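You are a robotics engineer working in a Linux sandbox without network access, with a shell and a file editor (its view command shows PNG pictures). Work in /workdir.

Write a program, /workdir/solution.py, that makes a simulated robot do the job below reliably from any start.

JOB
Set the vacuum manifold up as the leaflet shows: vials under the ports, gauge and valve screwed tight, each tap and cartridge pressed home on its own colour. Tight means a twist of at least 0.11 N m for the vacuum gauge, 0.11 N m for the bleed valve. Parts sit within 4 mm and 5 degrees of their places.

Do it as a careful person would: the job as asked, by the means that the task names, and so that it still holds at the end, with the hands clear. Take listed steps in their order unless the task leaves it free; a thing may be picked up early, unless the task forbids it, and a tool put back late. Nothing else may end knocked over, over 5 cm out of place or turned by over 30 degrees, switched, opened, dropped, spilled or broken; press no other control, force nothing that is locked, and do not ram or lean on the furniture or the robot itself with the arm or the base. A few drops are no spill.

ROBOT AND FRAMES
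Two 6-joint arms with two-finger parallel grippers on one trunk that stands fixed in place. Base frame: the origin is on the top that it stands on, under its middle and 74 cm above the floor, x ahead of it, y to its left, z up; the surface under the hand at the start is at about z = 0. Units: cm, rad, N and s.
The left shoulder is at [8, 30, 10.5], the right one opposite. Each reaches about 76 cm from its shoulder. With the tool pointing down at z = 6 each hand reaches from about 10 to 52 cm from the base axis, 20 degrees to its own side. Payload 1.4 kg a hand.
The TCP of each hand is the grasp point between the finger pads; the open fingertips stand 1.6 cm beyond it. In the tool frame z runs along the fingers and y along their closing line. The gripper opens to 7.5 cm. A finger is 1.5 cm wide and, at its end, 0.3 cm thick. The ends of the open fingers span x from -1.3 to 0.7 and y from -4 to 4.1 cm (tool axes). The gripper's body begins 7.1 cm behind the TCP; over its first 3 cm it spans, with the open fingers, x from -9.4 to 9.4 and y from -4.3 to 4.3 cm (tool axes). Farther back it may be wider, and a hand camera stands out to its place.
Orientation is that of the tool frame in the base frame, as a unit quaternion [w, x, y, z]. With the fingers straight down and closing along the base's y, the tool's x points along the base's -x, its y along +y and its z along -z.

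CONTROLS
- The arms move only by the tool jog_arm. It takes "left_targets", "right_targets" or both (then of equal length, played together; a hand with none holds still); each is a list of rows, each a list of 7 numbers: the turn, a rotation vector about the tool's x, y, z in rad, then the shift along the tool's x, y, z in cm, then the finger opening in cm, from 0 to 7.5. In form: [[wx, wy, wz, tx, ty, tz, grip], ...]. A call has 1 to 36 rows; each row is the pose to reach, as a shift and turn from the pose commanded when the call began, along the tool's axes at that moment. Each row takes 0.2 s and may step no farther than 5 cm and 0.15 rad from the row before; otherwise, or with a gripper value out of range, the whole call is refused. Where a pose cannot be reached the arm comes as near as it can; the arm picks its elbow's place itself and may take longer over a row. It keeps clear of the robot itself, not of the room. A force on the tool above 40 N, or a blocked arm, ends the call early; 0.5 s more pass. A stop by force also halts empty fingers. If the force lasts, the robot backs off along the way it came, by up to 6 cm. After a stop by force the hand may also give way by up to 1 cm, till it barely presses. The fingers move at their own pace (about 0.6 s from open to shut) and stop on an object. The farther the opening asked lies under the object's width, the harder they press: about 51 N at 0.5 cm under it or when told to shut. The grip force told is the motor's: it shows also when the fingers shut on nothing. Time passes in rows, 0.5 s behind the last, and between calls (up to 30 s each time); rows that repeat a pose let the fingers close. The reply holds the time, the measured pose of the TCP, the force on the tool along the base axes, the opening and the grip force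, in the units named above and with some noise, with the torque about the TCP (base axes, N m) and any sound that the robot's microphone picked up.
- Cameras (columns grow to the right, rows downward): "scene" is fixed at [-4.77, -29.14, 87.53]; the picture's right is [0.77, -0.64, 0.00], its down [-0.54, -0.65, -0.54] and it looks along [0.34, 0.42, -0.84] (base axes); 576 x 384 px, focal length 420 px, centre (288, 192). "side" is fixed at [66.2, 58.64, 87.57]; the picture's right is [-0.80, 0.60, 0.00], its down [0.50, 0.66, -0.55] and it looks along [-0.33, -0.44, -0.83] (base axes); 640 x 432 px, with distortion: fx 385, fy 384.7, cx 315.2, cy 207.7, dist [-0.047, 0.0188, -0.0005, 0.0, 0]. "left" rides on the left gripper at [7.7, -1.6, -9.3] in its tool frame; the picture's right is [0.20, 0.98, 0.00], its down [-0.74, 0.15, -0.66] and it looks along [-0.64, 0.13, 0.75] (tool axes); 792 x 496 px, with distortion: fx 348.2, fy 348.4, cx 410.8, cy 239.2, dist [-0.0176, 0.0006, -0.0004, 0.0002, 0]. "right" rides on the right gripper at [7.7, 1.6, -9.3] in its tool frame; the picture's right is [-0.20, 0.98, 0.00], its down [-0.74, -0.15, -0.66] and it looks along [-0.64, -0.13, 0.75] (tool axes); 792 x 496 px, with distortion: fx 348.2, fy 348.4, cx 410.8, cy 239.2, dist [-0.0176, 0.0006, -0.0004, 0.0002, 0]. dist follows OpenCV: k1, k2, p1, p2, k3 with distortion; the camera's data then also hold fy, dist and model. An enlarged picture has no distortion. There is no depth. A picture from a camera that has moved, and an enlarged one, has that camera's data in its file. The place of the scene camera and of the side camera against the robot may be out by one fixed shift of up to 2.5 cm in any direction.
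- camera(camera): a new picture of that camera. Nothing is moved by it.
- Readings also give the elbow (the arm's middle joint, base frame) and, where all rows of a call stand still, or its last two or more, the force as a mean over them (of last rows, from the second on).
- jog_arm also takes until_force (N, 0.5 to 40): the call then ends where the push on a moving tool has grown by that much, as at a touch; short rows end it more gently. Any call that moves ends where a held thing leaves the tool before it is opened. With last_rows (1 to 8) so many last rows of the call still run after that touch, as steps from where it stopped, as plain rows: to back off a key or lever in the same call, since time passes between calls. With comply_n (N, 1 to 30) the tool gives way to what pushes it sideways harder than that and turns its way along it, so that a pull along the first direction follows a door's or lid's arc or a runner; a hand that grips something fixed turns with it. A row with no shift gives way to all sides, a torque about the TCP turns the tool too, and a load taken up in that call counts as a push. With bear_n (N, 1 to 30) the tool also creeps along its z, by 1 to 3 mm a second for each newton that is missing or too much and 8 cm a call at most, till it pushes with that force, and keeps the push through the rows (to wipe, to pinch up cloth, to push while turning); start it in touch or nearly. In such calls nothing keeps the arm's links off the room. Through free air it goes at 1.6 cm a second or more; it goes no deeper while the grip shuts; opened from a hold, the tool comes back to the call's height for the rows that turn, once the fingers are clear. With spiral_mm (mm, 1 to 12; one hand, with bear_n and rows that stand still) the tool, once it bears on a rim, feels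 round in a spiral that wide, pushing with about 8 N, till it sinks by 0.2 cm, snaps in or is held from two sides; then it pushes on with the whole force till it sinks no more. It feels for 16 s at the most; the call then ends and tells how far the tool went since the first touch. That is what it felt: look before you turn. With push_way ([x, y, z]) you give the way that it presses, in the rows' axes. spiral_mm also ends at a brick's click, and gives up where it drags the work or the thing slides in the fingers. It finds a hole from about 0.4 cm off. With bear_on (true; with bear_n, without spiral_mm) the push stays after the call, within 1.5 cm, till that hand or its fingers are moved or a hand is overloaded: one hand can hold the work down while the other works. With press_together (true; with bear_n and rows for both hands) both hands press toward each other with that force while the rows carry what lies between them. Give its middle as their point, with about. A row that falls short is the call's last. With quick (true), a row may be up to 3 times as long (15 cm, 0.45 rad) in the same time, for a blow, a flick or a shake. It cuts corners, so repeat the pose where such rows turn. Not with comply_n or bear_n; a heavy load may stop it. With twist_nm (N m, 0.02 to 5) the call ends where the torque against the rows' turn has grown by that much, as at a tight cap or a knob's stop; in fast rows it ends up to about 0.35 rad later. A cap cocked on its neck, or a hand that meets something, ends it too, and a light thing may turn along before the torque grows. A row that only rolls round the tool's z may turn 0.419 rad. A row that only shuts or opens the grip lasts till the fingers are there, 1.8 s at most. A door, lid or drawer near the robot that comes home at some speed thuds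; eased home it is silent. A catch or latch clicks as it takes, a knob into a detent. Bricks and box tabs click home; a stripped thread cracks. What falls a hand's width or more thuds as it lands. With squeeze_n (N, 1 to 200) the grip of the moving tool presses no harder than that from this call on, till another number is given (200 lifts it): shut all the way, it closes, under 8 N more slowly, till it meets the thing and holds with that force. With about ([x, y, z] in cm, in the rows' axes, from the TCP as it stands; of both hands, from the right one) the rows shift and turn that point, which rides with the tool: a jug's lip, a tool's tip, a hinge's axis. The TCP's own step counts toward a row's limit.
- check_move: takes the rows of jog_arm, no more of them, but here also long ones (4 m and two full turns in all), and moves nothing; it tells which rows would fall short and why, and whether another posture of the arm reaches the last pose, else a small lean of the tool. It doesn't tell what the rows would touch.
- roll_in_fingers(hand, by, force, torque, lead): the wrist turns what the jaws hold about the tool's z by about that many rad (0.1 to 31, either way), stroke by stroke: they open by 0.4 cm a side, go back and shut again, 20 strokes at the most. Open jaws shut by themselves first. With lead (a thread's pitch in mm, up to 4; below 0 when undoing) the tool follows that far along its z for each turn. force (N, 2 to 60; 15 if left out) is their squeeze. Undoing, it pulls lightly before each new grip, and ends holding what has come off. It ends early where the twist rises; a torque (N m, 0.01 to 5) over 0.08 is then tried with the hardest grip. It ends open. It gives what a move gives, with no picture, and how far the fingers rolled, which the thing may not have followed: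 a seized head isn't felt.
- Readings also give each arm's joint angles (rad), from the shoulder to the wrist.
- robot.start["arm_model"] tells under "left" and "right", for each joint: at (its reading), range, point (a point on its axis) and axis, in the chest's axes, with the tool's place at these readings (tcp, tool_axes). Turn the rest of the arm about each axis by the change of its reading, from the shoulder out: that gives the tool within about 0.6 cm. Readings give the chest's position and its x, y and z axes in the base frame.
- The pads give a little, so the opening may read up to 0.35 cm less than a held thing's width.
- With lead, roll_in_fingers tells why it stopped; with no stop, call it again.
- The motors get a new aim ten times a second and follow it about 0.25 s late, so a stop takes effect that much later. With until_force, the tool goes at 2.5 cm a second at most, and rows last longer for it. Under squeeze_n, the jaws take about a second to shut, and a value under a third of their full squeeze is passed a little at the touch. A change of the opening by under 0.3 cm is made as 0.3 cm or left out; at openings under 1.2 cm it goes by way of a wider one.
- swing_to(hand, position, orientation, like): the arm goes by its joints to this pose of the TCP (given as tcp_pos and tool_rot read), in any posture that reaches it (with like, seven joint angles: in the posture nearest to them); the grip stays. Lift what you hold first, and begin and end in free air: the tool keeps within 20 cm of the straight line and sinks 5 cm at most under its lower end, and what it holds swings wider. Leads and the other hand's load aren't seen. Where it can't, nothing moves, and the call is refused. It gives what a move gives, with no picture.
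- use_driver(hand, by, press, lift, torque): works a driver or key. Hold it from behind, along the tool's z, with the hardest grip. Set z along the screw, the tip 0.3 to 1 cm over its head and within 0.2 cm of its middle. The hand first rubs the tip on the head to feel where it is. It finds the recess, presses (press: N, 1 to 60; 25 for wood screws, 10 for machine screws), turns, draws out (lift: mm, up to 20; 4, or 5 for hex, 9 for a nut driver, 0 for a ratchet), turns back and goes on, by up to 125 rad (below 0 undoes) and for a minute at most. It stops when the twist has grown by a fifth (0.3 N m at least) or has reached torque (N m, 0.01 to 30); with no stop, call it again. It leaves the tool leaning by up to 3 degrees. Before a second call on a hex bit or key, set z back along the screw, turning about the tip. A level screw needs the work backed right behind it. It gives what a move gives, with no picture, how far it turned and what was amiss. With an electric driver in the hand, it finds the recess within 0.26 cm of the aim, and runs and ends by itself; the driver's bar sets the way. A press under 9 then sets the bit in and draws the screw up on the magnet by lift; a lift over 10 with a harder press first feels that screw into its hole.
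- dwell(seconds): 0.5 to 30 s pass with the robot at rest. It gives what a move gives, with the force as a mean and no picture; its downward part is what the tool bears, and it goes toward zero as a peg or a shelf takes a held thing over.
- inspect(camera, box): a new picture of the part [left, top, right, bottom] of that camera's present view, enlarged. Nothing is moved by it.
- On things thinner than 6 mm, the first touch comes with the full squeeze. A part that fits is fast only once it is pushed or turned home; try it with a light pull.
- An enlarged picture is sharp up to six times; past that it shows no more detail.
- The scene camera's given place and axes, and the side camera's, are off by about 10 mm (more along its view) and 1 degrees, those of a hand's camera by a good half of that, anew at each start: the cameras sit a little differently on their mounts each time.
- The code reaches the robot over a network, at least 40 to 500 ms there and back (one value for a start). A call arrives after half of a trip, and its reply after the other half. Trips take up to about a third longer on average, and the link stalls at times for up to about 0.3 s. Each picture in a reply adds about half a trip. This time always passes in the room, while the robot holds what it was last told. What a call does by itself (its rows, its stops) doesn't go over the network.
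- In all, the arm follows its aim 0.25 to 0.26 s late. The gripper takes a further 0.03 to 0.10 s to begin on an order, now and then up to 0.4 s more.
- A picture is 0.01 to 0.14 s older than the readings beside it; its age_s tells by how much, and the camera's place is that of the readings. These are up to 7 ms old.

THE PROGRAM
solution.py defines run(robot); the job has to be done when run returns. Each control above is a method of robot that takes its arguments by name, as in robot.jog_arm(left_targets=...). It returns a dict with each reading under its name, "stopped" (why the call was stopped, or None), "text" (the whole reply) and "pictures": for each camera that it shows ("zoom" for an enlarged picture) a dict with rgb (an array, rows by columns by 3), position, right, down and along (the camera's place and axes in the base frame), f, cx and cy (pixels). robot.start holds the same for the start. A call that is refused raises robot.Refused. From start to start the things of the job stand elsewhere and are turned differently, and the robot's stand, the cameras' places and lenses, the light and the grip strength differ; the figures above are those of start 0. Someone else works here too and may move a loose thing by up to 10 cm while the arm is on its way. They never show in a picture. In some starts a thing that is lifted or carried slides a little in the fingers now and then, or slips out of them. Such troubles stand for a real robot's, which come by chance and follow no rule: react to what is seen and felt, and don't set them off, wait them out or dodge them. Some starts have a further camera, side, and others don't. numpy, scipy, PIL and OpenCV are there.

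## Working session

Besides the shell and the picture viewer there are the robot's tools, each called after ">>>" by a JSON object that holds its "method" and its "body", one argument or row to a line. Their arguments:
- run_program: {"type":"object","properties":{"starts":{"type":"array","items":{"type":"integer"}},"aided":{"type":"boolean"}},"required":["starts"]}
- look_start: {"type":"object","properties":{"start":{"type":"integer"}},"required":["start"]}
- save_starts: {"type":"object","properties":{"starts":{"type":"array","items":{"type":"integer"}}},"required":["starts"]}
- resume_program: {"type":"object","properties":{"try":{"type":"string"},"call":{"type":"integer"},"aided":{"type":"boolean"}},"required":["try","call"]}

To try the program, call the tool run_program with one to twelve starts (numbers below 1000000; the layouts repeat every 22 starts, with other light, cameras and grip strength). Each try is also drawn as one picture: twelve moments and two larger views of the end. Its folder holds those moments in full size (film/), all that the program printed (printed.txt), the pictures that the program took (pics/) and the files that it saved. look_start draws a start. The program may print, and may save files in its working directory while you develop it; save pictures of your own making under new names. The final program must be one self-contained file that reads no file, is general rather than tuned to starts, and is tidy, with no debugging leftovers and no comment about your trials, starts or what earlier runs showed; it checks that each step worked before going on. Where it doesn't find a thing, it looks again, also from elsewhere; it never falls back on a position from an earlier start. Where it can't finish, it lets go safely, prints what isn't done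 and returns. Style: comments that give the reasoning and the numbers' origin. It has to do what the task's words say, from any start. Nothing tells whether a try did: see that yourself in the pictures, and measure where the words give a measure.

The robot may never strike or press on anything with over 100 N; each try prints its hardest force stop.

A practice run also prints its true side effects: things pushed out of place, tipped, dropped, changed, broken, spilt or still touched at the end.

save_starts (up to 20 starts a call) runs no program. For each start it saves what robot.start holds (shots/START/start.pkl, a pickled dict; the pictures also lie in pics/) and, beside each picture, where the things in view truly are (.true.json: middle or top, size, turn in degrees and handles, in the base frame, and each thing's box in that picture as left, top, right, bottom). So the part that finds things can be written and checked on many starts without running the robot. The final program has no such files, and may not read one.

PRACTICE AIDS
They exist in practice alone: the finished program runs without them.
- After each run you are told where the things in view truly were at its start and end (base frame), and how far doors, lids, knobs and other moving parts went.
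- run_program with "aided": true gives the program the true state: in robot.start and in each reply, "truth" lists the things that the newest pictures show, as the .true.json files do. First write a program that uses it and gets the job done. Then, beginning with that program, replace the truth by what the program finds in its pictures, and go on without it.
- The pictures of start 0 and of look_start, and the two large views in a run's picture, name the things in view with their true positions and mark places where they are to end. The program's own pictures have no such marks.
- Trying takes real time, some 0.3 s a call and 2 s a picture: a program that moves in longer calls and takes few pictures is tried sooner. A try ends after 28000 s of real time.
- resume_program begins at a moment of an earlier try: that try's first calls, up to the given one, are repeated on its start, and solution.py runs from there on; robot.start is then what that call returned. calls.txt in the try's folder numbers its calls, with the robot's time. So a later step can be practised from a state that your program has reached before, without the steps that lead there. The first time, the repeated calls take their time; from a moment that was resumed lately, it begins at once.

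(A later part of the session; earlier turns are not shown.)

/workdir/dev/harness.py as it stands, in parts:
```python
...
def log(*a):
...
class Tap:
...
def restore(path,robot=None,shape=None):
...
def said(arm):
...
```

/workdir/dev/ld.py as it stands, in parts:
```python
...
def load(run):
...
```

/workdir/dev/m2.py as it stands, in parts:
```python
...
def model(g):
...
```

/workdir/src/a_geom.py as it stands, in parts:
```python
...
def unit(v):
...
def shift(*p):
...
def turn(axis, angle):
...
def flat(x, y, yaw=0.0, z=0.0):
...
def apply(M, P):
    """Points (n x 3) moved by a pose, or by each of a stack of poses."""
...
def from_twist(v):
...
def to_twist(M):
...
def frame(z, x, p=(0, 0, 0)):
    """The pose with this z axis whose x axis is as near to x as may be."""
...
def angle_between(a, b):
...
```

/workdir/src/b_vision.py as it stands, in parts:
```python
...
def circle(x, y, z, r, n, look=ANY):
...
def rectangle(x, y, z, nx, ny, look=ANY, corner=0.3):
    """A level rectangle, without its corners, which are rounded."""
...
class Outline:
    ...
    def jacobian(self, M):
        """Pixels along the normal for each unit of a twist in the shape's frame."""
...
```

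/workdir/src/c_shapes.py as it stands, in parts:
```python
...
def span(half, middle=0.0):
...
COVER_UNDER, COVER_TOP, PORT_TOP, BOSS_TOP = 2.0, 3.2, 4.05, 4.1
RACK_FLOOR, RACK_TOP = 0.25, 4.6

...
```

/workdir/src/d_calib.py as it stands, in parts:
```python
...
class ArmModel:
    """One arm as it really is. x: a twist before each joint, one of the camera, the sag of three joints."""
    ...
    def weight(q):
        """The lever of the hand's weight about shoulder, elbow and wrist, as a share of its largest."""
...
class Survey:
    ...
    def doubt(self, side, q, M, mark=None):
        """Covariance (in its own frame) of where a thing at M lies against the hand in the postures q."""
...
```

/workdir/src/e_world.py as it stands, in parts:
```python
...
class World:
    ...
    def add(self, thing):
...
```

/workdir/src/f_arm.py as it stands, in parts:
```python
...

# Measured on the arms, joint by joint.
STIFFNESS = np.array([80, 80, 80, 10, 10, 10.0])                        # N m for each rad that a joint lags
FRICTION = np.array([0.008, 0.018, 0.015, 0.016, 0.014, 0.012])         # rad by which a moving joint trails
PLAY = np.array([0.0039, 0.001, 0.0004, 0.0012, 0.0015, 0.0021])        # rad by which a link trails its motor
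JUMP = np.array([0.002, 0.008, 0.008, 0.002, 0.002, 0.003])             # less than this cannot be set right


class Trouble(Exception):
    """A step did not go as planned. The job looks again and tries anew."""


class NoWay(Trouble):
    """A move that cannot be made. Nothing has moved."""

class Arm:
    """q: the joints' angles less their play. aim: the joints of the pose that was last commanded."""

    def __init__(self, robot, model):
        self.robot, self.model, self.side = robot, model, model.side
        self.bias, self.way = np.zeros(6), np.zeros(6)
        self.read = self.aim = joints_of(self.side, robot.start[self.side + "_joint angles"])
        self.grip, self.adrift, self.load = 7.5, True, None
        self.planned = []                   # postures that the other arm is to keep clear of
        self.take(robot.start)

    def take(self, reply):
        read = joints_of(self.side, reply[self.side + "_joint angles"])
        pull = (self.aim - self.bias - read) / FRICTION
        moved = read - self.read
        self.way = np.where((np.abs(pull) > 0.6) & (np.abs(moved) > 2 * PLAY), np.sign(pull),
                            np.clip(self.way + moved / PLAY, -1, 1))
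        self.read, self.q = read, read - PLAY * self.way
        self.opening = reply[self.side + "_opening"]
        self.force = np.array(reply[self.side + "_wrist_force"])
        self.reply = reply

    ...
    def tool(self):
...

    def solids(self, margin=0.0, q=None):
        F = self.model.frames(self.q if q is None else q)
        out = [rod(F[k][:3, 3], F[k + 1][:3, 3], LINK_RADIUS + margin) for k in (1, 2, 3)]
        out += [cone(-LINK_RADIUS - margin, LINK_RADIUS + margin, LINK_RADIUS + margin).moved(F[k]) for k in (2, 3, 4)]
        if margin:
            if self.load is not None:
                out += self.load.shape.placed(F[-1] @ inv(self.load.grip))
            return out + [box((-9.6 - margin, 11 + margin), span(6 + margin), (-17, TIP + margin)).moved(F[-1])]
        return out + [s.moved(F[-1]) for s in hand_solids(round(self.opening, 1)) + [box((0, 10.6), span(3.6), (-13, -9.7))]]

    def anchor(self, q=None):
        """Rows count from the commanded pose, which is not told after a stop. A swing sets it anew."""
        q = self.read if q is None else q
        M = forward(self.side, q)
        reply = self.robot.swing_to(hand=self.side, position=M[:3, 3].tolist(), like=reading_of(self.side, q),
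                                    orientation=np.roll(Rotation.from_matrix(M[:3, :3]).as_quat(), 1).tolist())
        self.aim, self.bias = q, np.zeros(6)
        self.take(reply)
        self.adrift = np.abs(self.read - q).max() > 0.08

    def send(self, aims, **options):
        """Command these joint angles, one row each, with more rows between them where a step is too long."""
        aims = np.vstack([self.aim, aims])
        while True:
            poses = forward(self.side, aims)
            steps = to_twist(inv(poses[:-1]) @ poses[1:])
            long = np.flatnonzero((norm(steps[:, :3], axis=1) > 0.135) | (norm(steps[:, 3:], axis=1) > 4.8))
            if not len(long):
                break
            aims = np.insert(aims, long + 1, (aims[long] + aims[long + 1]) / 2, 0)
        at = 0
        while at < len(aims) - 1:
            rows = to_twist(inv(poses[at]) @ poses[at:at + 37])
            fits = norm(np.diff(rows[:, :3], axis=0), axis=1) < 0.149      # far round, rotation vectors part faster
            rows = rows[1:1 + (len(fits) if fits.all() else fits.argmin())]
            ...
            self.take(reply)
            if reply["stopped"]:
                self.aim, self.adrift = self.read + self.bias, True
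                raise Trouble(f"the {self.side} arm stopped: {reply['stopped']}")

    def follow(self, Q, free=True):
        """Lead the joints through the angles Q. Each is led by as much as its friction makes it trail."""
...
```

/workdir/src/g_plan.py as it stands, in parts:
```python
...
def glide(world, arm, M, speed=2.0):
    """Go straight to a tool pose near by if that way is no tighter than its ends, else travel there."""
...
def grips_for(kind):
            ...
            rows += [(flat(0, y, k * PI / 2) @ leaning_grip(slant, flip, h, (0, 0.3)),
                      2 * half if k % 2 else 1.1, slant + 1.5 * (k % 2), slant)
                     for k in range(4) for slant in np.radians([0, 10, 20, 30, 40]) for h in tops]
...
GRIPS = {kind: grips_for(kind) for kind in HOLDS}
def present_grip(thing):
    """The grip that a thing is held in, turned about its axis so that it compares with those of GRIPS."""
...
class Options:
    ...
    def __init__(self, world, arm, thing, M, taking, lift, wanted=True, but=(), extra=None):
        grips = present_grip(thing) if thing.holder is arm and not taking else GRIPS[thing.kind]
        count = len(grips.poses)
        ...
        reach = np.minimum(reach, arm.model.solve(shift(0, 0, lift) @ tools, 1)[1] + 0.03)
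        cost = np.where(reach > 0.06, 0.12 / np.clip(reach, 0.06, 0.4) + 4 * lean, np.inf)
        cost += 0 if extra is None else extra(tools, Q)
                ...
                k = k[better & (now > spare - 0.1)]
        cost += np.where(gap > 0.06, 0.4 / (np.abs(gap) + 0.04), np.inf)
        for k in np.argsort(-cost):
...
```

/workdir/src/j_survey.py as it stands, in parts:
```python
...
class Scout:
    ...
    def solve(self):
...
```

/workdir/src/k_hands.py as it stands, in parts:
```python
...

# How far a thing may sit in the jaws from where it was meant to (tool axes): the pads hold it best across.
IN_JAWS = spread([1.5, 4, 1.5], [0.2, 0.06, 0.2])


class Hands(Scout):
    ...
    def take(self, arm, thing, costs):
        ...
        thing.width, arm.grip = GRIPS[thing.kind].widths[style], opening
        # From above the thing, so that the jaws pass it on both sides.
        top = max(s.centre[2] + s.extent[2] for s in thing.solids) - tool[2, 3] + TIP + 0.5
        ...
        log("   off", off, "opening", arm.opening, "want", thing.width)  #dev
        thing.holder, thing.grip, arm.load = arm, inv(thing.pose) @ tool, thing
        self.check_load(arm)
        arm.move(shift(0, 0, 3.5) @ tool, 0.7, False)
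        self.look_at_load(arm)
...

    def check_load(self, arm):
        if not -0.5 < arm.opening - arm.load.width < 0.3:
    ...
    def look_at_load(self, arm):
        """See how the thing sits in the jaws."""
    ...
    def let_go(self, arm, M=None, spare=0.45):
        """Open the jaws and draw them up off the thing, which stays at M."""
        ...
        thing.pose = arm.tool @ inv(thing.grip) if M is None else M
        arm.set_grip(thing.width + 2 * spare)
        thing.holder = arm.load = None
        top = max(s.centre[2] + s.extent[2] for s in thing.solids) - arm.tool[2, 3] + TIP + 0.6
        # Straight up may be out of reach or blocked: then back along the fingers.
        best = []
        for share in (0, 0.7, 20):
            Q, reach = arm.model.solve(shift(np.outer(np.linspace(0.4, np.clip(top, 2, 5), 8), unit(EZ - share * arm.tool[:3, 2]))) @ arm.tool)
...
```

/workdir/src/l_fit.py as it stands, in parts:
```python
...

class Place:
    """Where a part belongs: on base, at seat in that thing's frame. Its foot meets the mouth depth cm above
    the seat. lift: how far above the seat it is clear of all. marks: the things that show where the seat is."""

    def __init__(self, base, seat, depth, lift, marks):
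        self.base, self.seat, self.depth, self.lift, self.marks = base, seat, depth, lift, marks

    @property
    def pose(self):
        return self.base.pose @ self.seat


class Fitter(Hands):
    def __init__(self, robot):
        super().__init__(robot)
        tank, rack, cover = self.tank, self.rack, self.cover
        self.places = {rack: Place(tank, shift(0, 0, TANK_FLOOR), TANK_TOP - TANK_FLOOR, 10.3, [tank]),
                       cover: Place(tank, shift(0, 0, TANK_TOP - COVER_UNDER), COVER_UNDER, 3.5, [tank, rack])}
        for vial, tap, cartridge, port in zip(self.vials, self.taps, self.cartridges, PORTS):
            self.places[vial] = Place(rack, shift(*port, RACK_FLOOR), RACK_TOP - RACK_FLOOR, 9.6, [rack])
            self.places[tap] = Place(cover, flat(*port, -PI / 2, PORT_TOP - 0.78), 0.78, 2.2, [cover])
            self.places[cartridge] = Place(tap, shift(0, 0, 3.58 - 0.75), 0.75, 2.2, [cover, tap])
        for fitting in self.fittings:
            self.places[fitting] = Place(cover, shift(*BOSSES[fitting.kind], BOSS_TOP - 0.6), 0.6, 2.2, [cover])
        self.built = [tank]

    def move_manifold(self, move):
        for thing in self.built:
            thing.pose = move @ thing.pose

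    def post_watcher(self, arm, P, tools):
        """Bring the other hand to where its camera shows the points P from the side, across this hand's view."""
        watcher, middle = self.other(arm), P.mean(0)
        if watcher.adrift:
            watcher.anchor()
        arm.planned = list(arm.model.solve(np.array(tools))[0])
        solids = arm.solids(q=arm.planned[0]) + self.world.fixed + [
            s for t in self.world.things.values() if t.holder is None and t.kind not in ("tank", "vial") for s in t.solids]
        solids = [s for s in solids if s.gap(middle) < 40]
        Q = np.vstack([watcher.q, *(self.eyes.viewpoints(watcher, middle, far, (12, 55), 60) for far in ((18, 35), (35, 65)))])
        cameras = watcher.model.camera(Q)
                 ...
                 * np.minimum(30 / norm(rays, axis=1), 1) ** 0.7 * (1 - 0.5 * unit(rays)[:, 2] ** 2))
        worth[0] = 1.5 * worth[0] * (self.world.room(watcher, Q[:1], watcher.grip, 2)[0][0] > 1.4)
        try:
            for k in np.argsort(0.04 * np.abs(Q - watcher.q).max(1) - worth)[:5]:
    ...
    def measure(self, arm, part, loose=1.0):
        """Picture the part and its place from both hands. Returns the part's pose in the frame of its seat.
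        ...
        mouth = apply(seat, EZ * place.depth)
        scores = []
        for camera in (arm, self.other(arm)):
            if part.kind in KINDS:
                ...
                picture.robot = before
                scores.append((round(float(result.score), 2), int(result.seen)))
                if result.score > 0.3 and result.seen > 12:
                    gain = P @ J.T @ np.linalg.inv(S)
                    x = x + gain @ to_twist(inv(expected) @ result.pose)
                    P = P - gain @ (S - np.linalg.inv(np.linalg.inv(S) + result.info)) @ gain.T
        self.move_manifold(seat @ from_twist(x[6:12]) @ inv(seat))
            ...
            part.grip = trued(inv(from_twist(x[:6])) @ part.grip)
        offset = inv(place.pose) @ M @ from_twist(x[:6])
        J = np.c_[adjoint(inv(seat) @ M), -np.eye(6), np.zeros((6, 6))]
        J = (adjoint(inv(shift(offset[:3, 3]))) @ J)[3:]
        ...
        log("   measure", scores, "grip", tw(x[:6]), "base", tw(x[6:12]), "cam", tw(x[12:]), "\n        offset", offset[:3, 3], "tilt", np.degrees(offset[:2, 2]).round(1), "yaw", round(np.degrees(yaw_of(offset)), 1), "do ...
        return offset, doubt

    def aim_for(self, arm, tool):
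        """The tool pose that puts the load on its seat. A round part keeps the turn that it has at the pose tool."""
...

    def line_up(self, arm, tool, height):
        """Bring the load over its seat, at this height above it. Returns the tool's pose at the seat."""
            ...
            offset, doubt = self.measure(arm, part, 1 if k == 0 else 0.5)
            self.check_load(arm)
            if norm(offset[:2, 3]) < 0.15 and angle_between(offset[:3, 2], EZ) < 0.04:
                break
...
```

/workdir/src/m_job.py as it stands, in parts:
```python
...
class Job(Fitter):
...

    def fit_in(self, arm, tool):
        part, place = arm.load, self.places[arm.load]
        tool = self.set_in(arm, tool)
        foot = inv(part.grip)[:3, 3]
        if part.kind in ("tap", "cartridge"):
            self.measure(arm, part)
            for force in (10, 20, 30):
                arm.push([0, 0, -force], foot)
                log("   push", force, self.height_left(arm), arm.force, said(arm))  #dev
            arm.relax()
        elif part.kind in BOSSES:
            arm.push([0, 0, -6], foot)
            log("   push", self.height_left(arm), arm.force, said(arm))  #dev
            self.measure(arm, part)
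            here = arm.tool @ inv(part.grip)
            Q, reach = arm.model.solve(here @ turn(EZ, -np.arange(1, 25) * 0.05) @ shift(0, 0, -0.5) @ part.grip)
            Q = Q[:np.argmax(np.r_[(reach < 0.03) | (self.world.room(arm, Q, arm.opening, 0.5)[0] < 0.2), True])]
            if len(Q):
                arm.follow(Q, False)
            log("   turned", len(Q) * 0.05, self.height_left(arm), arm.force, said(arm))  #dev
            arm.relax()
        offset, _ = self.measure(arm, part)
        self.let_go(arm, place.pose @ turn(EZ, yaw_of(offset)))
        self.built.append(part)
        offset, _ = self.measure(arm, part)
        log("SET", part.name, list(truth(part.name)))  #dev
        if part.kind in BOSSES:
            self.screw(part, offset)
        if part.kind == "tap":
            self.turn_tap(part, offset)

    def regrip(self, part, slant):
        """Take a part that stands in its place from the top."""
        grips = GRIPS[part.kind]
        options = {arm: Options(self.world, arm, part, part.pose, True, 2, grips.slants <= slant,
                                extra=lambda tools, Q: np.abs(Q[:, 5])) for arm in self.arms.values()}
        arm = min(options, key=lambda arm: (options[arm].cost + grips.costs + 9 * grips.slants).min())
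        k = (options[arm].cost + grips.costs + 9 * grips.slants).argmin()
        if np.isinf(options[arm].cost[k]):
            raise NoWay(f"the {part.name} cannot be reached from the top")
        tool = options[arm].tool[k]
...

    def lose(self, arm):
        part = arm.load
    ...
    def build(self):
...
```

View /workdir/v/a.png

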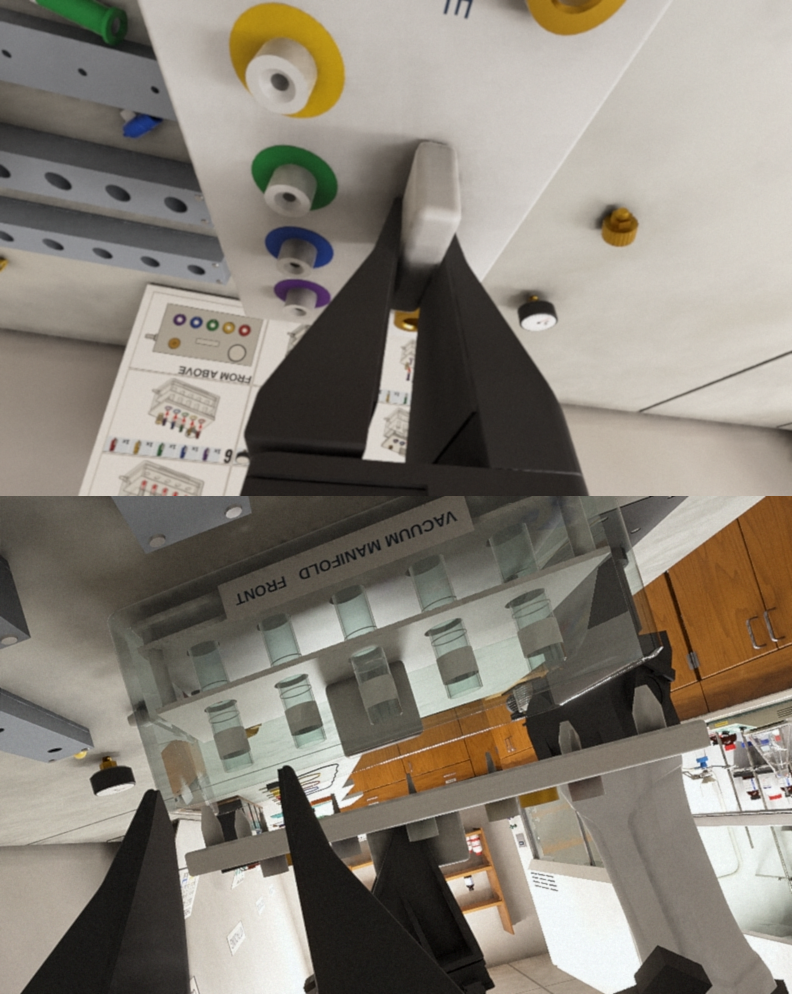

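```bash
cd /workdir/dev; cat > s4.py <<'E'
from harness import *
from m_job import *
np.set_printoptions(precision=1)
for run in ('011_start4','011_start9','011_start10'):
    D=pickle.load(open(f'/workdir/runs/{run}/D.pkl','rb'))
    print(run)
    for j in range(6):
        rows=[]
        for tag,aim0,read0,aims,read,force in D:
            if tag in('go','down') and abs(read[j]-read0[j])>.02:
                d=np.diff(np.r_[aim0[j],aims[:,j]]); w=np.sign(d[-3:].sum())
                rows.append((w,ArmModel.weight(read)[j-1] if 1<=j<=3 else 0,abs(d[-1]),aims[-1,j]-read[j]))
        r=np.array(rows); A=np.c_[r[:,0],np.ones(len(r)),r[:,1]]
        x=np.linalg.lstsq(A,r[:,3]*1e3,rcond=None)[0]; res=r[:,3]*1e3-A@x
        print('  j',j,len(r),'f,b,g',x,'res',res.std().round(1),'max',abs(res).max().round(1))
D=pickle.load(open(f'/workdir/runs/011_start4/D.pkl','rb'))
for j in (0,1,2,4):
    v=np.sort(np.array([d[4][j] for d in D])); dv=np.diff(v)*1e3; print(j,np.round(dv[(dv>0.05)&(dv<9)][:30],1))
E
python s4.py; grep -E "^ *(64[1-4]) " ../runs/010_start4/calls.txt | cut -c1-420
```

```text
011_start4
  j 0 9 f,b,g [ 6.3 -1.   0. ] res 2.9 max 5.7
  j 1 18 f,b,g [ 10.5  13.9 -38.1] res 3.8 max 7.4
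  j 2 18 f,b,g [ 16.2   8.6 -15.2] res 3.3 max 6.7
  j 3 18 f,b,g [15.9  0.6  0.1] res 3.8 max 9.0
  j 4 9 f,b,g [14.7  1.8  0. ] res 3.0 max 5.8
  j 5 8 f,b,g [17.3 -1.5  0. ] res 2.3 max 4.2
011_start9
  j 0 9 f,b,g [6.6 7.7 0. ] res 7.3 max 11.6
  j 1 16 f,b,g [ 13.5  33.7 -86.8] res 4.7 max 10.3
  j 2 15 f,b,g [ 18.  -16.3  13.3] res 4.7 max 11.0
  j 3 18 f,b,g [ 15.    8.9 -10.9] res 8.0 max 18.4
  j 4 9 f,b,g [16.   5.3  0. ] res 4.0 max 8.0
  j 5 9 f,b,g [15.  12.1  0. ] res 9.0 max 18.2
011_start10
  j 0 10 f,b,g [ 5.4 -3.6  0. ] res 3.3 max 5.7
  j 1 17 f,b,g [ 11.7  12.8 -41.9] res 3.5 max 8.3
  j 2 18 f,b,g [ 17.5  16.7 -23.7] res 3.2 max 7.1
  j 3 17 f,b,g [16.8 -2.1 -1.8] res 4.3 max 8.4
  j 4 9 f,b,g [14.9 -1.3  0. ] res 4.7 max 9.2
  j 5 9 f,b,g [13.9 -3.   0. ] res 2.5 max 3.2
0 [2. 2. 1. 2. 2. 2. 7. 3. 2. 3. 2. 5. 2. 2. 2. 3. 5. 2. 2. 2. 1. 4. 2. 5. 2. 2. 2. 1. 4. 4.]
1 [2. 1. 2. 2. 1. 2. 5. 2. 2. 5. 2. 7. 4. 7. 7. 2. 1. 2. 2. 2. 2. 2. 5. 2. 1. 2. 5. 2. 5. 2.]
2 [2. 2. 2. 3. 5. 4. 2. 1. 9. 3. 2. 2. 1. 2. 2. 1. 2. 5. 2. 2. 2. 1. 2. 2. 2. 5. 2. 5. 3. 2.]
4 [5. 2. 2. 2. 1. 4. 5. 5. 2. 3. 6. 5. 5. 2. 3. 2. 4. 3. 3. 6. 7. 5. 2. 1. 2. 2. 3. 2. 7. 2.]
641 1077.1 s inspect
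642 1078.7 s jog_arm
643 1080.8 s jog_arm
644 1081.6 s swing_to
```

```bash
cd /workdir/src; python - <<'E'
import re
s=open('f_arm.py').read()
a=s.index('# Measured on the arms'); b=s.index('class Trouble')
s=s[:a]+'''# Measured on the arms, joint by joint.
STIFFNESS = np.array([80, 80, 80, 10, 10, 10.0])                        # N m for each rad that a joint lags
PLAY = np.array([0.0039, 0.001, 0.0004, 0.0012, 0.0015, 0.0021])        # rad by which a link trails its motor
# A motor trails its aim (rad) by its friction, by an offset, and by a sag that grows with the lever of the weight.
LAG = np.array([[0.006, 0, 0], [0.012, 0.016, -0.045], [0.017, 0.008, -0.015], [0.016, 0, 0], [0.015, 0, 0], [0.015, 0, 0]])
SCATTER = 0.0035        # rad. Joints stick and slip, so any move ends about this far off, and no smaller one can be made.


'''+s[b:]
s=s.replace('''        self.bias, self.way = np.zeros(6), np.zeros(6)
        self.read = self.aim = joints_of''','''        self.lag, self.lag_doubt = LAG.copy(), np.tile(np.diag([0.002, 0.006, 0.02]) ** 2, (6, 1, 1))
        self.way = np.zeros(6)
        self.q = self.read = self.aim = joints_of''')
s=s.replace("pull = (self.aim - self.bias - read) / FRICTION","pull = (self.aim - self.sag(read) - read) / self.lag[:, 0]")
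s=s.replace('''    def solids(self, margin''','''    def lag_terms(self, q, way):
        return np.c_[way, np.ones(6), np.r_[0, self.model.weight(q), 0, 0]]

    def sag(self, q):
        return (self.lag * self.lag_terms(q, np.zeros(6))).sum(1)

    def solids(self, margin''')
s=s.replace("q = self.read if q is None else q\n        M = forward","q = np.clip(self.read + self.sag(self.read) if q is None else q, Q_LOW, Q_HIGH)\n        M = forward")
s=s.replace("self.aim, self.bias = q, np.zeros(6)","self.aim = q")
s=s.replace('''            if reply["stopped"]:
                self.aim, self.adrift = self.read + self.bias, True
                raise Trouble''','''            if reply["stopped"]:
                self.aim, self.adrift = self.read, True
                raise Stopped''')
s=s.replace('''class Arm:''','''class Stopped(Trouble):
    """The robot has ended a move early."""


class Arm:''')
a=s.index('    def follow(')
s=s[:a]+'''    def follow(self, Q, free=True, **options):
        """Lead the joints through the angles Q, each by as much as it trails. free: nothing will be touched."""
        lead = self.lag[:, 0] + PLAY
        start = last = self.q
        way, aims = np.clip((self.aim - self.sag(start) - start) / lead, -1, 1), []
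        for q in Q:
            way, last = np.clip(way + 2 * (q - last) / SCATTER, -1, 1), q
            aims.append(q + self.sag(q) + lead * way)
        self.send(aims, **options)
        if free:        # a Kalman filter for each joint learns its lag from where it has come to rest
            travelled = np.abs(np.array(Q) - start).max(0)
            self.lag_doubt[:, 1, 1] += (0.002 + 0.01 * min(travelled.max(), 0.4)) ** 2
            for j, terms in enumerate(self.lag_terms(self.read, way)):
                miss = self.aim[j] - self.read[j] - self.lag[j] @ terms
                if abs(way[j]) == 1 and travelled[j] > SCATTER and abs(miss) < 0.04:
                    shared = self.lag_doubt[j] @ terms
                    gain = shared / (terms @ shared + SCATTER ** 2)
                    self.lag[j] += gain * miss
                    self.lag_doubt[j] -= np.outer(gain, shared)

    def line(self, M, step=0.5):
        """Joint angles along the straight line from the tool's pose to M."""
        move = to_twist(inv(self.tool) @ M)
        count = int(max(norm(move[3:]) / step, norm(move[:3]) / (0.08 * step))) + 1
        Q, room = self.model.solve(self.tool @ from_twist(np.outer(np.arange(1, count + 1) / count, move)))
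        if room[-1] < -0.03:
            raise NoWay(f"the {self.side} arm cannot reach there")
        return np.clip(Q, Q_LOW, Q_HIGH)

    def move(self, M, step=0.5, free=True):
        if self.adrift:
            self.anchor()
        self.follow(self.line(M, step), free)

    def miss(self, M, point):
        """How far a point on the tool is from where it would be at the tool pose M."""
        return apply(self.tool, point) - apply(M, point)

    def settle(self, M, point, within, tries, height=0.3, free=True):
        """Bring a point on the tool to where it is at the tool pose M. height: how much that counts against sideways.
        Each joint that moves brings its scatter in, so only those are moved that do more good than that."""
        weights = np.array([4, 4, 4, 1, 1, height])
        for _ in range(tries):
            error = np.r_[to_twist(M @ inv(self.tool))[:3], -self.miss(M, point)] * weights
            if norm(error) < within:
                break
            J, steps = jacobian(self.side, self.q, point) * weights[:, None], []
            for used in np.array(list(itertools.product((0, 1), repeat=6)))[1:]:
                step = np.linalg.solve((J * used).T @ (J * used) + np.eye(6), (J * used).T @ error)
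                steps.append((norm(error - J @ step) ** 2 + norm(0.7 * SCATTER * J * used) ** 2, step))
            left, step = min(steps, key=lambda s: s[0])
            if left > norm(error) ** 2:
                break
            self.follow([np.clip(self.q + step, Q_LOW, Q_HIGH)] * 2, free)
        return self.miss(M, point)

    def wound_up(self, q, force, point):
        """The aim that presses with a force (N, base axes) at a point on the tool. Each joint is wound up
        by its own share of the torque, so no part of the push goes sideways."""
        wind = jacobian(self.side, q, point)[3:].T @ force / 100 / STIFFNESS
        return q + self.sag(q) + wind + np.clip(wind / 0.01, -1, 1) * self.lag[:, 0] / 2

    def push(self, force, point, rows=4):
        """Press straight down with a point of the tool that is in touch. With no force, this eases the arm."""
        if self.adrift:
            self.anchor()
        aim = self.wound_up(self.q, -force * EZ, point)
        self.send(np.vstack([self.aim + np.outer(np.arange(1, rows + 1) / rows, aim - self.aim), aim]))

    def set_grip(self, opening, squeeze=None):
        self.grip = float(np.clip(opening, 0, 7.5))
        self.send([self.aim] * 2, **({} if squeeze is None else {"squeeze_n": squeeze}))
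'''
open('f_arm.py','w').write(s)

s=open('g_plan.py').read()
s=s.replace("2 * half if k % 2 else 1.1,","2 * half + 0.25 if k % 2 else 1.1,")
s=s.replace('''        cost = np.where(reach > 0.06, 0.12 / np.clip(reach, 0.06, 0.4) + 4 * lean, np.inf)''',
'''        # A grip that is only planned has to leave some margin, as the real one will be a little off it.
        cost = np.where(reach > (0.02 if held else 0.06), 0.12 / np.clip(reach, 0.04, 0.4) + 4 * lean, np.inf)''')
s=s.replace('''        grips = present_grip(thing) if thing.holder is arm and not taking else GRIPS[thing.kind]''','''        held = thing.holder is arm and not taking
        grips = present_grip(thing) if held else GRIPS[thing.kind]''')
s=s.replace("np.where(gap > 0.06, 0.4 / (np.abs(gap) + 0.04), np.inf)","np.where(gap > (-0.05 if held else 0.06), 0.4 / (np.maximum(gap, 0) + 0.04), np.inf)")
open('g_plan.py','w').write(s)

s=open('c_shapes.py').read()
s=s.replace("RACK_FLOOR, RACK_TOP = 0.25, 4.6","RACK_FLOOR, VIAL_SEAT, RACK_TOP = 0.25, 0.43, 4.6")
open('c_shapes.py','w').write(s)
E
cd ..; ls shots | head -3; python - <<'E'
import json,glob
f=sorted(glob.glob('/workdir/shots/0/pics/*scene*.true.json')+glob.glob('/workdir/shots/0/*scene*.true.json'))[0]
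d=json.load(open(f)); d=d if isinstance(d,list) else d.get('things',d)
seen=set()
for t in d:
    k=t['name'].split()[-1]
    if k not in seen: seen.add(k); print({a:b for a,b in t.items() if a!='box'})
E
grep -nE "PLAN|SET" runs/010_start4/log.txt | cut -c1-230 | tail -12; ls runs/010_start4/*.pkl | tr '\n' ' ' | sed 's/runs.010_start4.//g'
```

```text
0
1
10
{'name': 'manifold tank', 'centre': [22.6, 18.2, 5.0], 'size': [25.1, 11.5, 10.0], 'yaw': -78.0, 'tilt': 0, 'foot_top_z': [0.0, 10.0]}
{'name': 'manifold tube rack', 'centre': [54.7, 51.1, 4.4], 'size': [20.7, 9.7, 8.8], 'yaw': 161.0, 'tilt': 0, 'foot_top_z': [0.0, 8.8]}
{'name': 'manifold cover', 'centre': [24.9, 43.5, 3.1], 'size': [22.5, 11.5, 6.2], 'yaw': -174.0, 'tilt': 0, 'foot_top_z': [0.0, 6.2]}
{'name': 'collection vial', 'centre': [35.9, -21.9, 3.8], 'size': [1.6, 1.6, 7.5], 'yaw': 60.0, 'tilt': 0, 'foot_top_z': [0.0, 7.5]}
{'name': 'red manifold tap', 'centre': [32.1, -20.0, 0.5], 'size': [1.2, 1.9, 3.6], 'yaw': -14.0, 'tilt': 90, 'foot_top_z': [-0.4, 1.4]}
{'name': 'red cartridge', 'centre': [37.7, 15.6, 0.9], 'size': [1.9, 1.9, 7.4], 'yaw': 11.0, 'tilt': 88, 'foot_top_z': [-0.2, 1.9]}
114:[359 t596 c62 p111] SET vial 3 [{'name': 'collection vial', 'centre': [13.3, 9.2, 3.8], 'yaw': -49.0, 'tilt': 0, 'foot_top_z': [0.0, 7.5]}, {'name': 'collection vial', 'centre': [28.7, 27.6, 4.9], 'yaw': 107.0, 'tilt': 0, 'foo
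115:[359 t596 c62 p111] PLAN vial 4 1.6
136:[411 t662 c64 p126] SET vial 4 [{'name': 'collection vial', 'centre': [13.3, 9.2, 3.8], 'yaw': -49.0, 'tilt': 0, 'foot_top_z': [0.0, 7.5]}, {'name': 'collection vial', 'centre': [28.7, 27.5, 4.9], 'yaw': 107.0, 'tilt': 0, 'foo
137:[411 t662 c64 p126] PLAN vial 5 1.8
154:[449 t715 c65 p137] SET vial 5 [{'name': 'collection vial', 'centre': [28.7, 12.3, 4.9], 'yaw': -38.0, 'tilt': 0, 'foot_top_z': [1.1, 8.6]}, {'name': 'collection vial', 'centre': [28.6, 27.5, 4.9], 'yaw': 107.0, 'tilt': 0, 'fo
155:[449 t715 c65 p137] PLAN cover 4.0
175:[502 t775 c67 p151] SET cover [{'name': 'manifold cover', 'centre': [31.0, 20.0, 11.1], 'yaw': -91.0, 'tilt': 0, 'foot_top_z': [8.0, 14.2]}]
176:[502 t775 c68 p151] PLAN gauge 1.8
193:[537 t831 c69 p161] SET gauge []
206:[557 t965 c70 p167] PLAN valve 1.7
227:[607 t1031 c72 p181] SET valve []
229:[607 t1031 c72 p181] PLAN red tap 2.6
s101.pkl s151.pkl s164.pkl s169.pkl s179.pkl s221.pkl s234.pkl s274.pkl s284.pkl s359.pkl s369.pkl s411.pkl s422.pkl s449.pkl s461.pkl s502.pkl s511.pkl s557.pkl s569.pkl s607.pkl s619.pkl s644.pkl s682.pkl s92.pkl survey.pkl trace.pkl 
```

```bash
cd /workdir/src; python - <<'E'
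s=open('k_hands.py').read()
a=s.index("        # From above the thing, so that the jaws"); b=s.index("        thing.holder, thing.grip, arm.load = arm")
s=s[:a]+'''        self.close_on(arm, thing, tool, HOLDS[thing.kind][3])
'''+s[b:]
s=s.replace('''    def check_load(self, arm):''','''    def close_on(self, arm, thing, tool, squeeze):
        """Lower the open jaws round a thing, to this tool pose, and shut them."""
        top = max(s.centre[2] + s.extent[2] for s in thing.solids) - tool[2, 3] + TIP + 0.5
        above, spare = shift(0, 0, np.clip(top, 1.5, 4)) @ tool, (arm.grip - thing.width) / 2
        for _ in range(3):
            glide(self.world, arm, above)
            arm.settle(above, PAD, min(0.4 * spare, 0.2), 4)
            arm.move(shift(0, 0, -0.05) @ tool, 0.45, False)
            first = miss = arm.miss(tool, PAD)
            if miss[2] < 0.5:       # else a finger has landed on something
                miss = arm.settle(tool, PAD, 0.15, 3, 1.3, False)
            log("   close on", first, miss, "spare", round(spare, 2))  #dev
            if miss[2] < 0.2 and norm(miss) < 0.4:
                break
        else:
            arm.move(above, free=False)
            raise Trouble(f"the jaws do not get round the {thing.name}")
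        arm.set_grip(0, squeeze)
        log("   opening", arm.opening, "want", thing.width)  #dev
        if not -0.5 < arm.opening - thing.width < 0.3:
            arm.set_grip(thing.width + 2 * spare)
            arm.move(above, free=False)
            raise Trouble(f"the jaws have not shut on the {thing.name} as they should")

    def check_load(self, arm):''')
s=s.replace("        self.check_load(arm)\n        arm.move(shift(0, 0, 3.5) @ tool, 0.7, False)","        arm.move(shift(0, 0, 3.5) @ tool, 0.7, False)")
s=s.replace('''IN_JAWS = spread''','''PAD = np.array([0, 0, 0.7])         # the middle of what the pads grip with
IN_JAWS = spread''')
s=s.replace('''# How far a thing may sit in the jaws from where it was meant to (tool axes): the pads hold it best across.
PAD = np.array([0, 0, 0.7])         # the middle of what the pads grip with
''','''PAD = np.array([0, 0, 0.7])         # the middle of what the pads grip with
# How far a thing may sit in the jaws from where it was meant to (tool axes): the pads hold it best across.
''')
s=s.replace("        arm.set_grip(thing.width + 2 * spare)\n        thing.holder = arm.load = None\n        top =","        arm.set_grip(thing.width + 2 * spare)\n        thing.holder = arm.load = None\n        self.draw_off(arm, thing)\n\n    def draw_off(self, arm, thing):\n        top =")
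open('k_hands.py','w').write(s)

s=open('l_fit.py').read()
a=s.index('class Place:'); b=s.index('    def move_manifold')
s=s[:a]+'''class Place:
    """Where a part belongs: on base, at seat in that thing's frame. marks: the things that show where the seat is.
    Heights above the seat: at depth its foot meets the mouth, under inside it has found the hole, at lift it is free."""

    def __init__(self, base, seat, inside, depth, lift, marks):
        self.base, self.seat, self.marks = base, seat, marks
        self.inside, self.depth, self.lift = inside, depth, lift

    @property
    def pose(self):
        return self.base.pose @ self.seat


class Sight:
    """What the cameras tell of a part: its pose in its seat's frame, how unsure its foot is (cm), whether it showed."""

    def __init__(self, offset, doubt, found):
        self.offset, self.doubt, self.found = offset, doubt, found
        self.aside, self.height, self.tilt = norm(offset[:2, 3]), offset[2, 3], angle_between(offset[:3, 2], EZ)


class Fitter(Hands):
    def __init__(self, robot):
        super().__init__(robot)
        self.built = [self.tank]
        self.make_places()

    def make_places(self):
        tank, rack, cover = self.tank, self.rack, self.cover
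        self.places = {rack: Place(tank, shift(0, 0, TANK_FLOOR), 8.6, TANK_TOP - TANK_FLOOR, 10.4, [tank]),
                       cover: Place(tank, shift(0, 0, TANK_TOP - COVER_UNDER), 1.1, COVER_UNDER, 3.5, [tank, rack])}
        for vial, tap, cartridge, port in zip(self.vials, self.taps, self.cartridges, PORTS):
            self.places[vial] = Place(rack, shift(*port, VIAL_SEAT), 3.5, RACK_TOP - VIAL_SEAT, 9.5, [rack])
            self.places[tap] = Place(cover, flat(*port, -PI / 2, PORT_TOP - 0.78), 0.45, 0.78, 2.2, [cover])
            self.places[cartridge] = Place(tap, shift(0, 0, 3.58 - 0.75), 0.45, 0.75, 2.2, [cover, tap])
        for fitting in self.fittings:
            self.places[fitting] = Place(cover, shift(*BOSSES[fitting.kind], BOSS_TOP - 0.6), 0.68, 0.72, 2.2, [cover])

'''+s[b:]
s=s.replace("        scores = []\n","        found = False\n        scores = []  #dev\n")
s=s.replace("                scores.append((round(float(result.score), 2), int(result.seen)))\n                if result.score > 0.3 and result.seen > 12:\n                    gain = P @ J.T @ np.linalg.inv(S)\n                    x = x + gain @ to_twist(inv(expected) @ result.pose)\n",
"""                change = to_twist(inv(expected) @ result.pose)
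                surprise = change @ np.linalg.solve(S, change)
                scores.append((round(float(result.score), 2), int(result.seen), int(surprise)))  #dev
                # The farther a fit lies from what was expected, the better it has to be.
                if result.score > 0.3 + min(surprise / 80, 0.2) and result.seen > 12:
                    gain, found = P @ J.T @ np.linalg.inv(S), found or thing is part
                    x = x + gain @ change
""")
s=s.replace("        offset = inv(place.pose) @ M @ from_twist(x[:6])\n","        else:\n            part.pose = M @ from_twist(x[:6])\n        offset = inv(place.pose) @ M @ from_twist(x[:6])\n")
s=s.replace("        return offset, doubt\n","        return Sight(offset, doubt[:2].max(), found)\n")
a=s.index('    def line_up(')
s=s[:a]+'''    def from_seat(self, arm):
        """Where the load's foot is in the frame of its seat, by the joints' readings."""
        return (inv(self.places[arm.load].pose) @ arm.tool @ inv(arm.load.grip))[:3, 3]

    def watch(self, arm, part, tools):
        place = self.places[part]
        if part.kind in KINDS:
            P = apply(place.pose, EZ * place.depth) + np.r_[np.outer([0.25, 0.8, 1.5, 2.2], EZ), circle(0, 0, 0.1, 1.2, 4)[:, :3]]
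            self.post_watcher(arm, P, tools, 12)
        else:       # only from above does a picture tell how a plate is turned
            self.post_watcher(arm, apply(self.tank.pose, rectangle(span(11.5), span(6), TANK_TOP + 0.3, 4, 2)[:, :3]), tools, 28)

    def set_in(self, arm, tool):
        """Carry the load to its place and lower its foot into the hole. Returns the tool's pose at the seat.

        A descent ends about 0.12 cm off and the holes take a part from about 0.2 cm off, so now and then it lands
        on the rim. That does no harm: the cameras tell where it has landed, and it is lifted and lowered again."""
        part, place = arm.load, self.places[arm.load]
        self.reach(arm, shift(0, 0, place.lift) @ tool)
        self.check_load(arm)
        hover = shift(0, 0, min(place.lift, place.depth + 1.4))
        self.watch(arm, part, [hover @ tool, tool])
        if part.kind == "vial":     # it has to be right before it sinks under the tank's rim
            self.look_at_load(arm)
        for _ in range(3):
            tool = self.aim_for(arm, tool)
            if norm(arm.miss(hover @ tool, inv(part.grip)[:3, 3])) > 0.4:
                arm.move(hover @ tool, 0.6)
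            sight = self.measure(arm, part)
            self.check_load(arm)
            if sight.aside < 0.5 and sight.tilt < 0.06 and sight.height > place.depth + 0.5:
                break
        drift = np.zeros(3)
        for k in range(10):
            tool, foot = self.aim_for(arm, tool), inv(part.grip)[:3, 3]
            # Should the cameras be wrong alike each time, later tries feel round the aim.
            aim = shift(0.2 * (k > 2) * np.array([np.cos(2.4 * k), np.sin(2.4 * k), 0]) - drift) @ tool
            if k:
                arm.move(hover @ aim, 0.6, False)
            start = arm.settle(hover @ aim, foot, 0.08, 4, 0.15)
            arm.move(shift(0, 0, place.inside - 0.8) @ aim, 0.35, False)
            drift += 0.4 * (arm.miss(aim, foot) - start - drift) * [1, 1, 0]
            left = self.from_seat(arm)
            log("   peck", k, "start", start, "left", left, "force", arm.force)  #dev
            self.check_load(arm)
            if place.inside > 1 and left[2] < place.inside - 0.2:
                return tool
            sight = self.measure(arm, part, 0.5)
            if sight.height < place.inside and sight.aside < (0.15 if part.kind in KINDS else 0.4):
                return self.aim_for(arm, tool)
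        arm.move(shift(0, 0, place.lift) @ tool, 0.6, False)
        raise Trouble(f"the {part.name} does not go in")
'''
s=s.replace("def post_watcher(self, arm, P, tools):","def post_watcher(self, arm, P, tools, lowest):").replace("far, (12, 55), 60)","far, (lowest, 55), 60)")
s=s.replace("        worth[0] = 1.5 * worth[0] * (self.world.room(watcher, Q[:1], watcher.grip, 2)[0][0] > 1.4)\n","        worth[0] *= 1.5 * (self.world.room(watcher, Q[:1], watcher.grip, 2)[0][0] > 1.4) * (unit(rays)[0, 2] > np.sin(np.radians(lowest - 5)))\n")
open('l_fit.py','w').write(s)

s=open('m_job.py').read()
a=s.index('    def fit_in('); b=s.index('    def lose(')
s=s[:a]+'''    def fit_in(self, arm, tool):
        part, place = arm.load, self.places[arm.load]
        part.failed.append((arm.side, tool))
        tool = self.set_in(arm, tool)
        if part.kind in ("tap", "cartridge"):
            self.press(arm)
        elif part.kind in BOSSES:
            self.start_thread(arm)
        else:
            arm.move(shift(0, 0, -0.4) @ tool, 0.45, False)
            log("   down", self.from_seat(arm), "force", arm.force)  #dev
        arm.push(0, PAD, 2)
        self.let_go(arm)
        sight = self.measure(arm, part)
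        log("SET", part.name, sight.found)  #dev
        if part.kind in BOSSES:
            self.screw(part)
        self.built.append(part)
        part.failed.pop()

    def press(self, arm):
        foot = inv(arm.load.grip)[:3, 3]
        for force in (6, 9, 12, 15, 18, 22, 26):
            try:
                arm.push(force, foot, 3)
            except Stopped:
                break
            finally:
                log("   push", force, self.from_seat(arm), arm.force, "lag", (arm.aim - arm.read).round(2), said(arm)[:60])  #dev

    def arc(self, arm, tool, axis, angles, opening):
        """Postures in which the tool has turned by these angles round an upright axis, and which of them are free."""
        tools = shift(axis) @ turn(EZ, angles) @ shift(-axis) @ tool
        Q, reach = arm.model.solve(tools, 2)
        free = (reach > 0.05) & (arm.model.solve(shift(0, 0, 1) @ tools, 1)[1] > 0.02)
        if free.any():
            free[free] = self.world.room(arm, Q[free], opening, 0.5, [*self.fittings, *self.arms.values()])[0] > 0.3
        return Q, free & (np.abs(np.diff(Q, axis=0, prepend=Q[:1])).max(1) < 0.4)

    def start_thread(self, arm):
        foot = inv(arm.load.grip)[:3, 3]
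        Q, free = self.arc(arm, shift(0, 0, -0.8) @ arm.tool, apply(arm.tool, foot), -0.1 * np.arange(30), arm.opening)
        Q = Q[:np.argmin(np.r_[free, False])]
        if len(Q):
            arm.follow(Q, False)
        log("   turned", len(Q) * 0.1, self.from_seat(arm), arm.force, said(arm)[:60])  #dev
        self.measure(arm, arm.load)  #dev

    def best_stroke(self, part):
        """The arm, grip and tool pose from which the part can be turned farthest clockwise, and how far."""
        grips, angles, strokes = GRIPS[part.kind], -0.13 * np.arange(75), []
        M = shift(part.pose[:3, 3])
        for arm in self.arms.values():
            for k in np.flatnonzero(grips.slants < 0.6):
                free = self.arc(arm, M @ grips.poses[k], M[:3, 3], angles, grips.widths[k] + 1.8)[1]
                for first in np.flatnonzero(free & ~np.r_[False, free[:-1]]):
                    count = np.argmin(np.r_[free[first:], False])
                    spare = max(count - 24, 0) // 2
                    strokes.append((0.13 * (count - 2 * spare - 1), arm, k, M @ turn(EZ, angles[first + spare]) @ grips.poses[k]))
        if not strokes:
            raise NoWay(f"the {part.name} cannot be reached from the top")
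        return max(strokes, key=lambda s: s[0] - 2 * grips.slants[s[2]] - grips.costs[s[2]])

    def screw(self, part):
        angle, arm, k, tool = self.best_stroke(part)
        log("   stroke", arm.side, round(angle, 2), np.degrees(GRIPS[part.kind].slants[k]).round(), GRIPS[part.kind].costs[k])  #dev
        part.width = GRIPS[part.kind].widths[k]
        opening, grip = part.width + 1.8, inv(shift(part.pose[:3, 3])) @ tool
        self.reach(arm, shift(0, 0, 2.5) @ tool, opening)
        self.watch(arm, part, [tool, shift(part.pose[:3, 3]) @ turn(EZ, -angle / 2) @ grip, shift(part.pose[:3, 3]) @ turn(EZ, -angle) @ grip])
        self.measure(arm, part)
        angles = np.linspace(0, -angle, int(angle / 0.12) + 2)
        for n, squeeze in enumerate([10] * 12 + [15, 20, 30, 45]):
            axis = np.r_[self.places[part].pose[:2, 3], part.pose[2, 3]]
            tool = shift(axis) @ grip
            if n:
                arm.follow(self.arc(arm, tool, axis, angles[::-1], opening)[0])
            else:
                arm.move(tool, 0.45)
            miss = arm.settle(tool, PAD, 0.12, 4)
            arm.set_grip(0, squeeze)
            Q = self.arc(arm, shift(0, 0, -0.6) @ tool, axis, angles, opening)[0]
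            out = []
            try:
                for piece in np.array_split(Q, 3):
                    arm.follow(piece, False)
                    out.append((round(arm.reply[arm.side + "_torque"][2], 2), int(1000 * (arm.aim - arm.read)[5]), round(arm.force[2]), said(arm).split("joints allow")[0][:50]))
            except Stopped:
                arm.anchor()
            log("   stroke", n, "squeeze", squeeze, "miss", miss, "open", arm.opening, arm.reply[arm.side + "_gripper_force"], out)  #dev
            arm.push(0, PAD, 2)
            arm.set_grip(opening)
            self.measure(arm, part)
            if not getattr(self, "brute", False) and n > 7: break
        self.draw_off(arm, part)

'''+s[b:]
open('m_job.py','w').write(s)
E
cat >> ../dev/harness.py <<'E'

def revive(path,robot):
    import m_job as J
    S=restore(path,robot); old=S.arms
    S.world.arms=S.arms={side:J.Arm(robot,a.model) for side,a in old.items()}
    for side,a in S.arms.items():
        o=old[side]; a.grip,a.load,a.way,a.q=o.grip,o.load,o.way,a.read-J.PLAY*o.way
        if hasattr(o,'lag'): a.lag,a.lag_doubt,a.aim,a.adrift=o.lag,o.lag_doubt,o.aim,o.adrift
        else: a.aim,a.adrift=o.aim,o.adrift
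        if a.load is not None: a.load.holder=a
    S.make_places(); STATE['calls']=int(path.split('/s')[-1][:-4])
    return S
E
cat > ../solution.py <<'E'
import sys; sys.path[:0]=['/workdir/dev']
from harness import *
from m_job import *
def run(robot):
    S=revive('/workdir/runs/010_start4/s502.pkl',Tap(robot))
    try:
        S.build()
    except Exception: log(traceback.format_exc())
E
cd ../dev; cat r2.py | head -40; cat fake.py | head -60
```

```text
# offline smoke test of the job: stored survey + a fake robot; pictures tell nothing
from fake import *
from sv import *
from m_job import *
import m_job
m_job.save=lambda *a:0
class F2(Fake):
    def inspect(s,camera,box):
        r=s.camera(camera); return dict(pictures=dict(zoom=r['pictures'][camera]))
    def jog_arm(s,**k):
        r=Fake.jog_arm(s,**k); side='left' if 'left_targets' in k else 'right'
        if r[side+'_opening']==0: r[side+'_opening']=s.now[side+'_opening']=s.job.now.width
        return r
    def roll_in_fingers(s,**k): return dict(s.now)
def make(n,old=None):
    old=old or restore(f'/tmp/found{n}.pkl'); F=F2(n); S=Job(Tap(F)); F.job=S; S.survey=S.eyes.survey=old.survey; S.calibrating=False
    for s,a in S.arms.items(): a.model=old.survey.arms[s]; a.anchor(old.arms[s].q)
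    for k,t in old.world.things.items(): S.world.things[k].pose=t.pose
    S.unseen.pose=None; S.walls.pose=S.holders.pose
    S.sought=lambda thing,M,*a:Fit(M,np.eye(6)*1e4,100,.9)
    take=S.take
    def t2(arm,thing,c): S.now=thing; take(arm,thing,c)
    S.take=t2
    for a in S.arms.values(): a.push=lambda *a:0
    def seek(p): raise Trouble('not found')
    S.seek=seek
    return S
if __name__=='__main__':
    for n in map(int,sys.argv[1:]): make(n).build()
from harness import *
from j_survey import *
import f_arm
class Fake:
    """kinematics only; pictures are the start's"""
    class Refused(Exception): pass
    def __init__(s,n):
        s.start=pickle.load(open(f'/workdir/shots/{n}/start.pkl','rb')); s.now={k:v for k,v in s.start.items() if k!='pictures'}; s.now['stopped']=None; s.M={}; s.rows=0
    def put(s,side,M):
        s.M[side]=M; q,room=inverse(side,M); assert room>-.12,(q,room); old=joints_of(side,s.now[side+'_joint angles']); q=np.clip(np.clip(old,q-FRICTION,q+FRICTION),Q_LOW,Q_HIGH); s.now[side+'_joint angles']=reading_of(side,q); return dict(s.now)
    def swing_to(s,hand,position,orientation,like): return s.put(hand,pose(Rotation.from_quat(np.roll(orientation,-1)).as_matrix(),position))
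    def jog_arm(s,**k):
        side='left' if 'left_targets' in k else 'right'; R=np.array(k[side+'_targets']); s.rows+=len(R); s.now['clock']+=.2*len(R)+.5; s.now[side+'_opening']=R[-1,6]; M=s.M[side]; return [s.put(side,M@from_twist(r[:6])) for r in R[-4:]][-1]
    def camera(s,camera):
        C=forward(camera,joints_of(camera,s.now[camera+'_joint angles']))@MOUNTS[camera]; return dict(pictures={camera:dict(s.start['pictures'][camera],position=C[:3,3],right=C[:3,0],down=C[:3,1],along=C[:3,2])})
```

```bash
cd /workdir/dev; sed -i 's/q-FRICTION,q+FRICTION/q-LAG[:,0],q+LAG[:,0]/' fake.py; sed -i 's/^    S.take=t2/    S.take=t2; sc=S.screw\n    def s2(p): S.now=p; sc(p)\n    S.screw=s2/' r2.py; time python r2.py 4 > /tmp/o.txt 2>&1; grep -cE "SET" /tmp/o.txt; grep -E "TROUBLE|Error|stroke (left|right)|turned|line " /tmp/o.txt | cut -c1-200 | head -20; grep -E "peck" /tmp/o.txt | head -5
```

```text
18
[165 t258 c5 p53]    turned 1.7000000000000002 [ 0.02  0.   -0.88] [ 0.2 -0.3 -0.2] 
[171 t260 c5 p57]    stroke left 3.12 0.0 0.0
[308 t483 c5 p83]    turned 0.2 [-0.02 -0.01 -1.01] [ 0.2 -0.3 -0.2] 
[314 t486 c6 p87]    stroke left 2.99 10.0 0.0
[622 t1000 c10 p185] TROUBLE no grip on the red cartridge
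[622 t1000 c10 p185] TROUBLE no grip on the red cartridge
[622 t1000 c10 p185] TROUBLE no grip on the red cartridge
[14 t20 c1 p4]    peck 0 start [ 0.01 -0.   -0.2 ] left [-0.   -0.    7.76] force [ 0.2 -0.3 -0.2]
[35 t59 c1 p11]    peck 0 start [ 0.    0.02 -0.02] left [-0.03 -0.01  2.7 ] force [ 0.2 -0.3 -0.2]
[58 t93 c2 p18]    peck 0 start [-0.    0.    0.07] left [-0.   -0.07  2.69] force [ 0.2 -0.3 -0.2]
[81 t128 c3 p25]    peck 0 start [-0.01  0.    0.11] left [-0.05 -0.08  2.71] force [ 0.2 -0.3 -0.2]
[102 t157 c4 p32]    peck 0 start [ 0.03  0.05 -0.  ] left [-0.01 -0.03  2.65] force [ 0.2 -0.3 -0.2]
real	0m10.463s
user	0m9.937s
sys	0m0.519s
```

```bash
cd /workdir; sed -i 's/if not getattr(self, "brute", False) and n > 7: break/if part.kind == "gauge" and n > 10: break/' src/m_job.py
```

```text
(no output)
```

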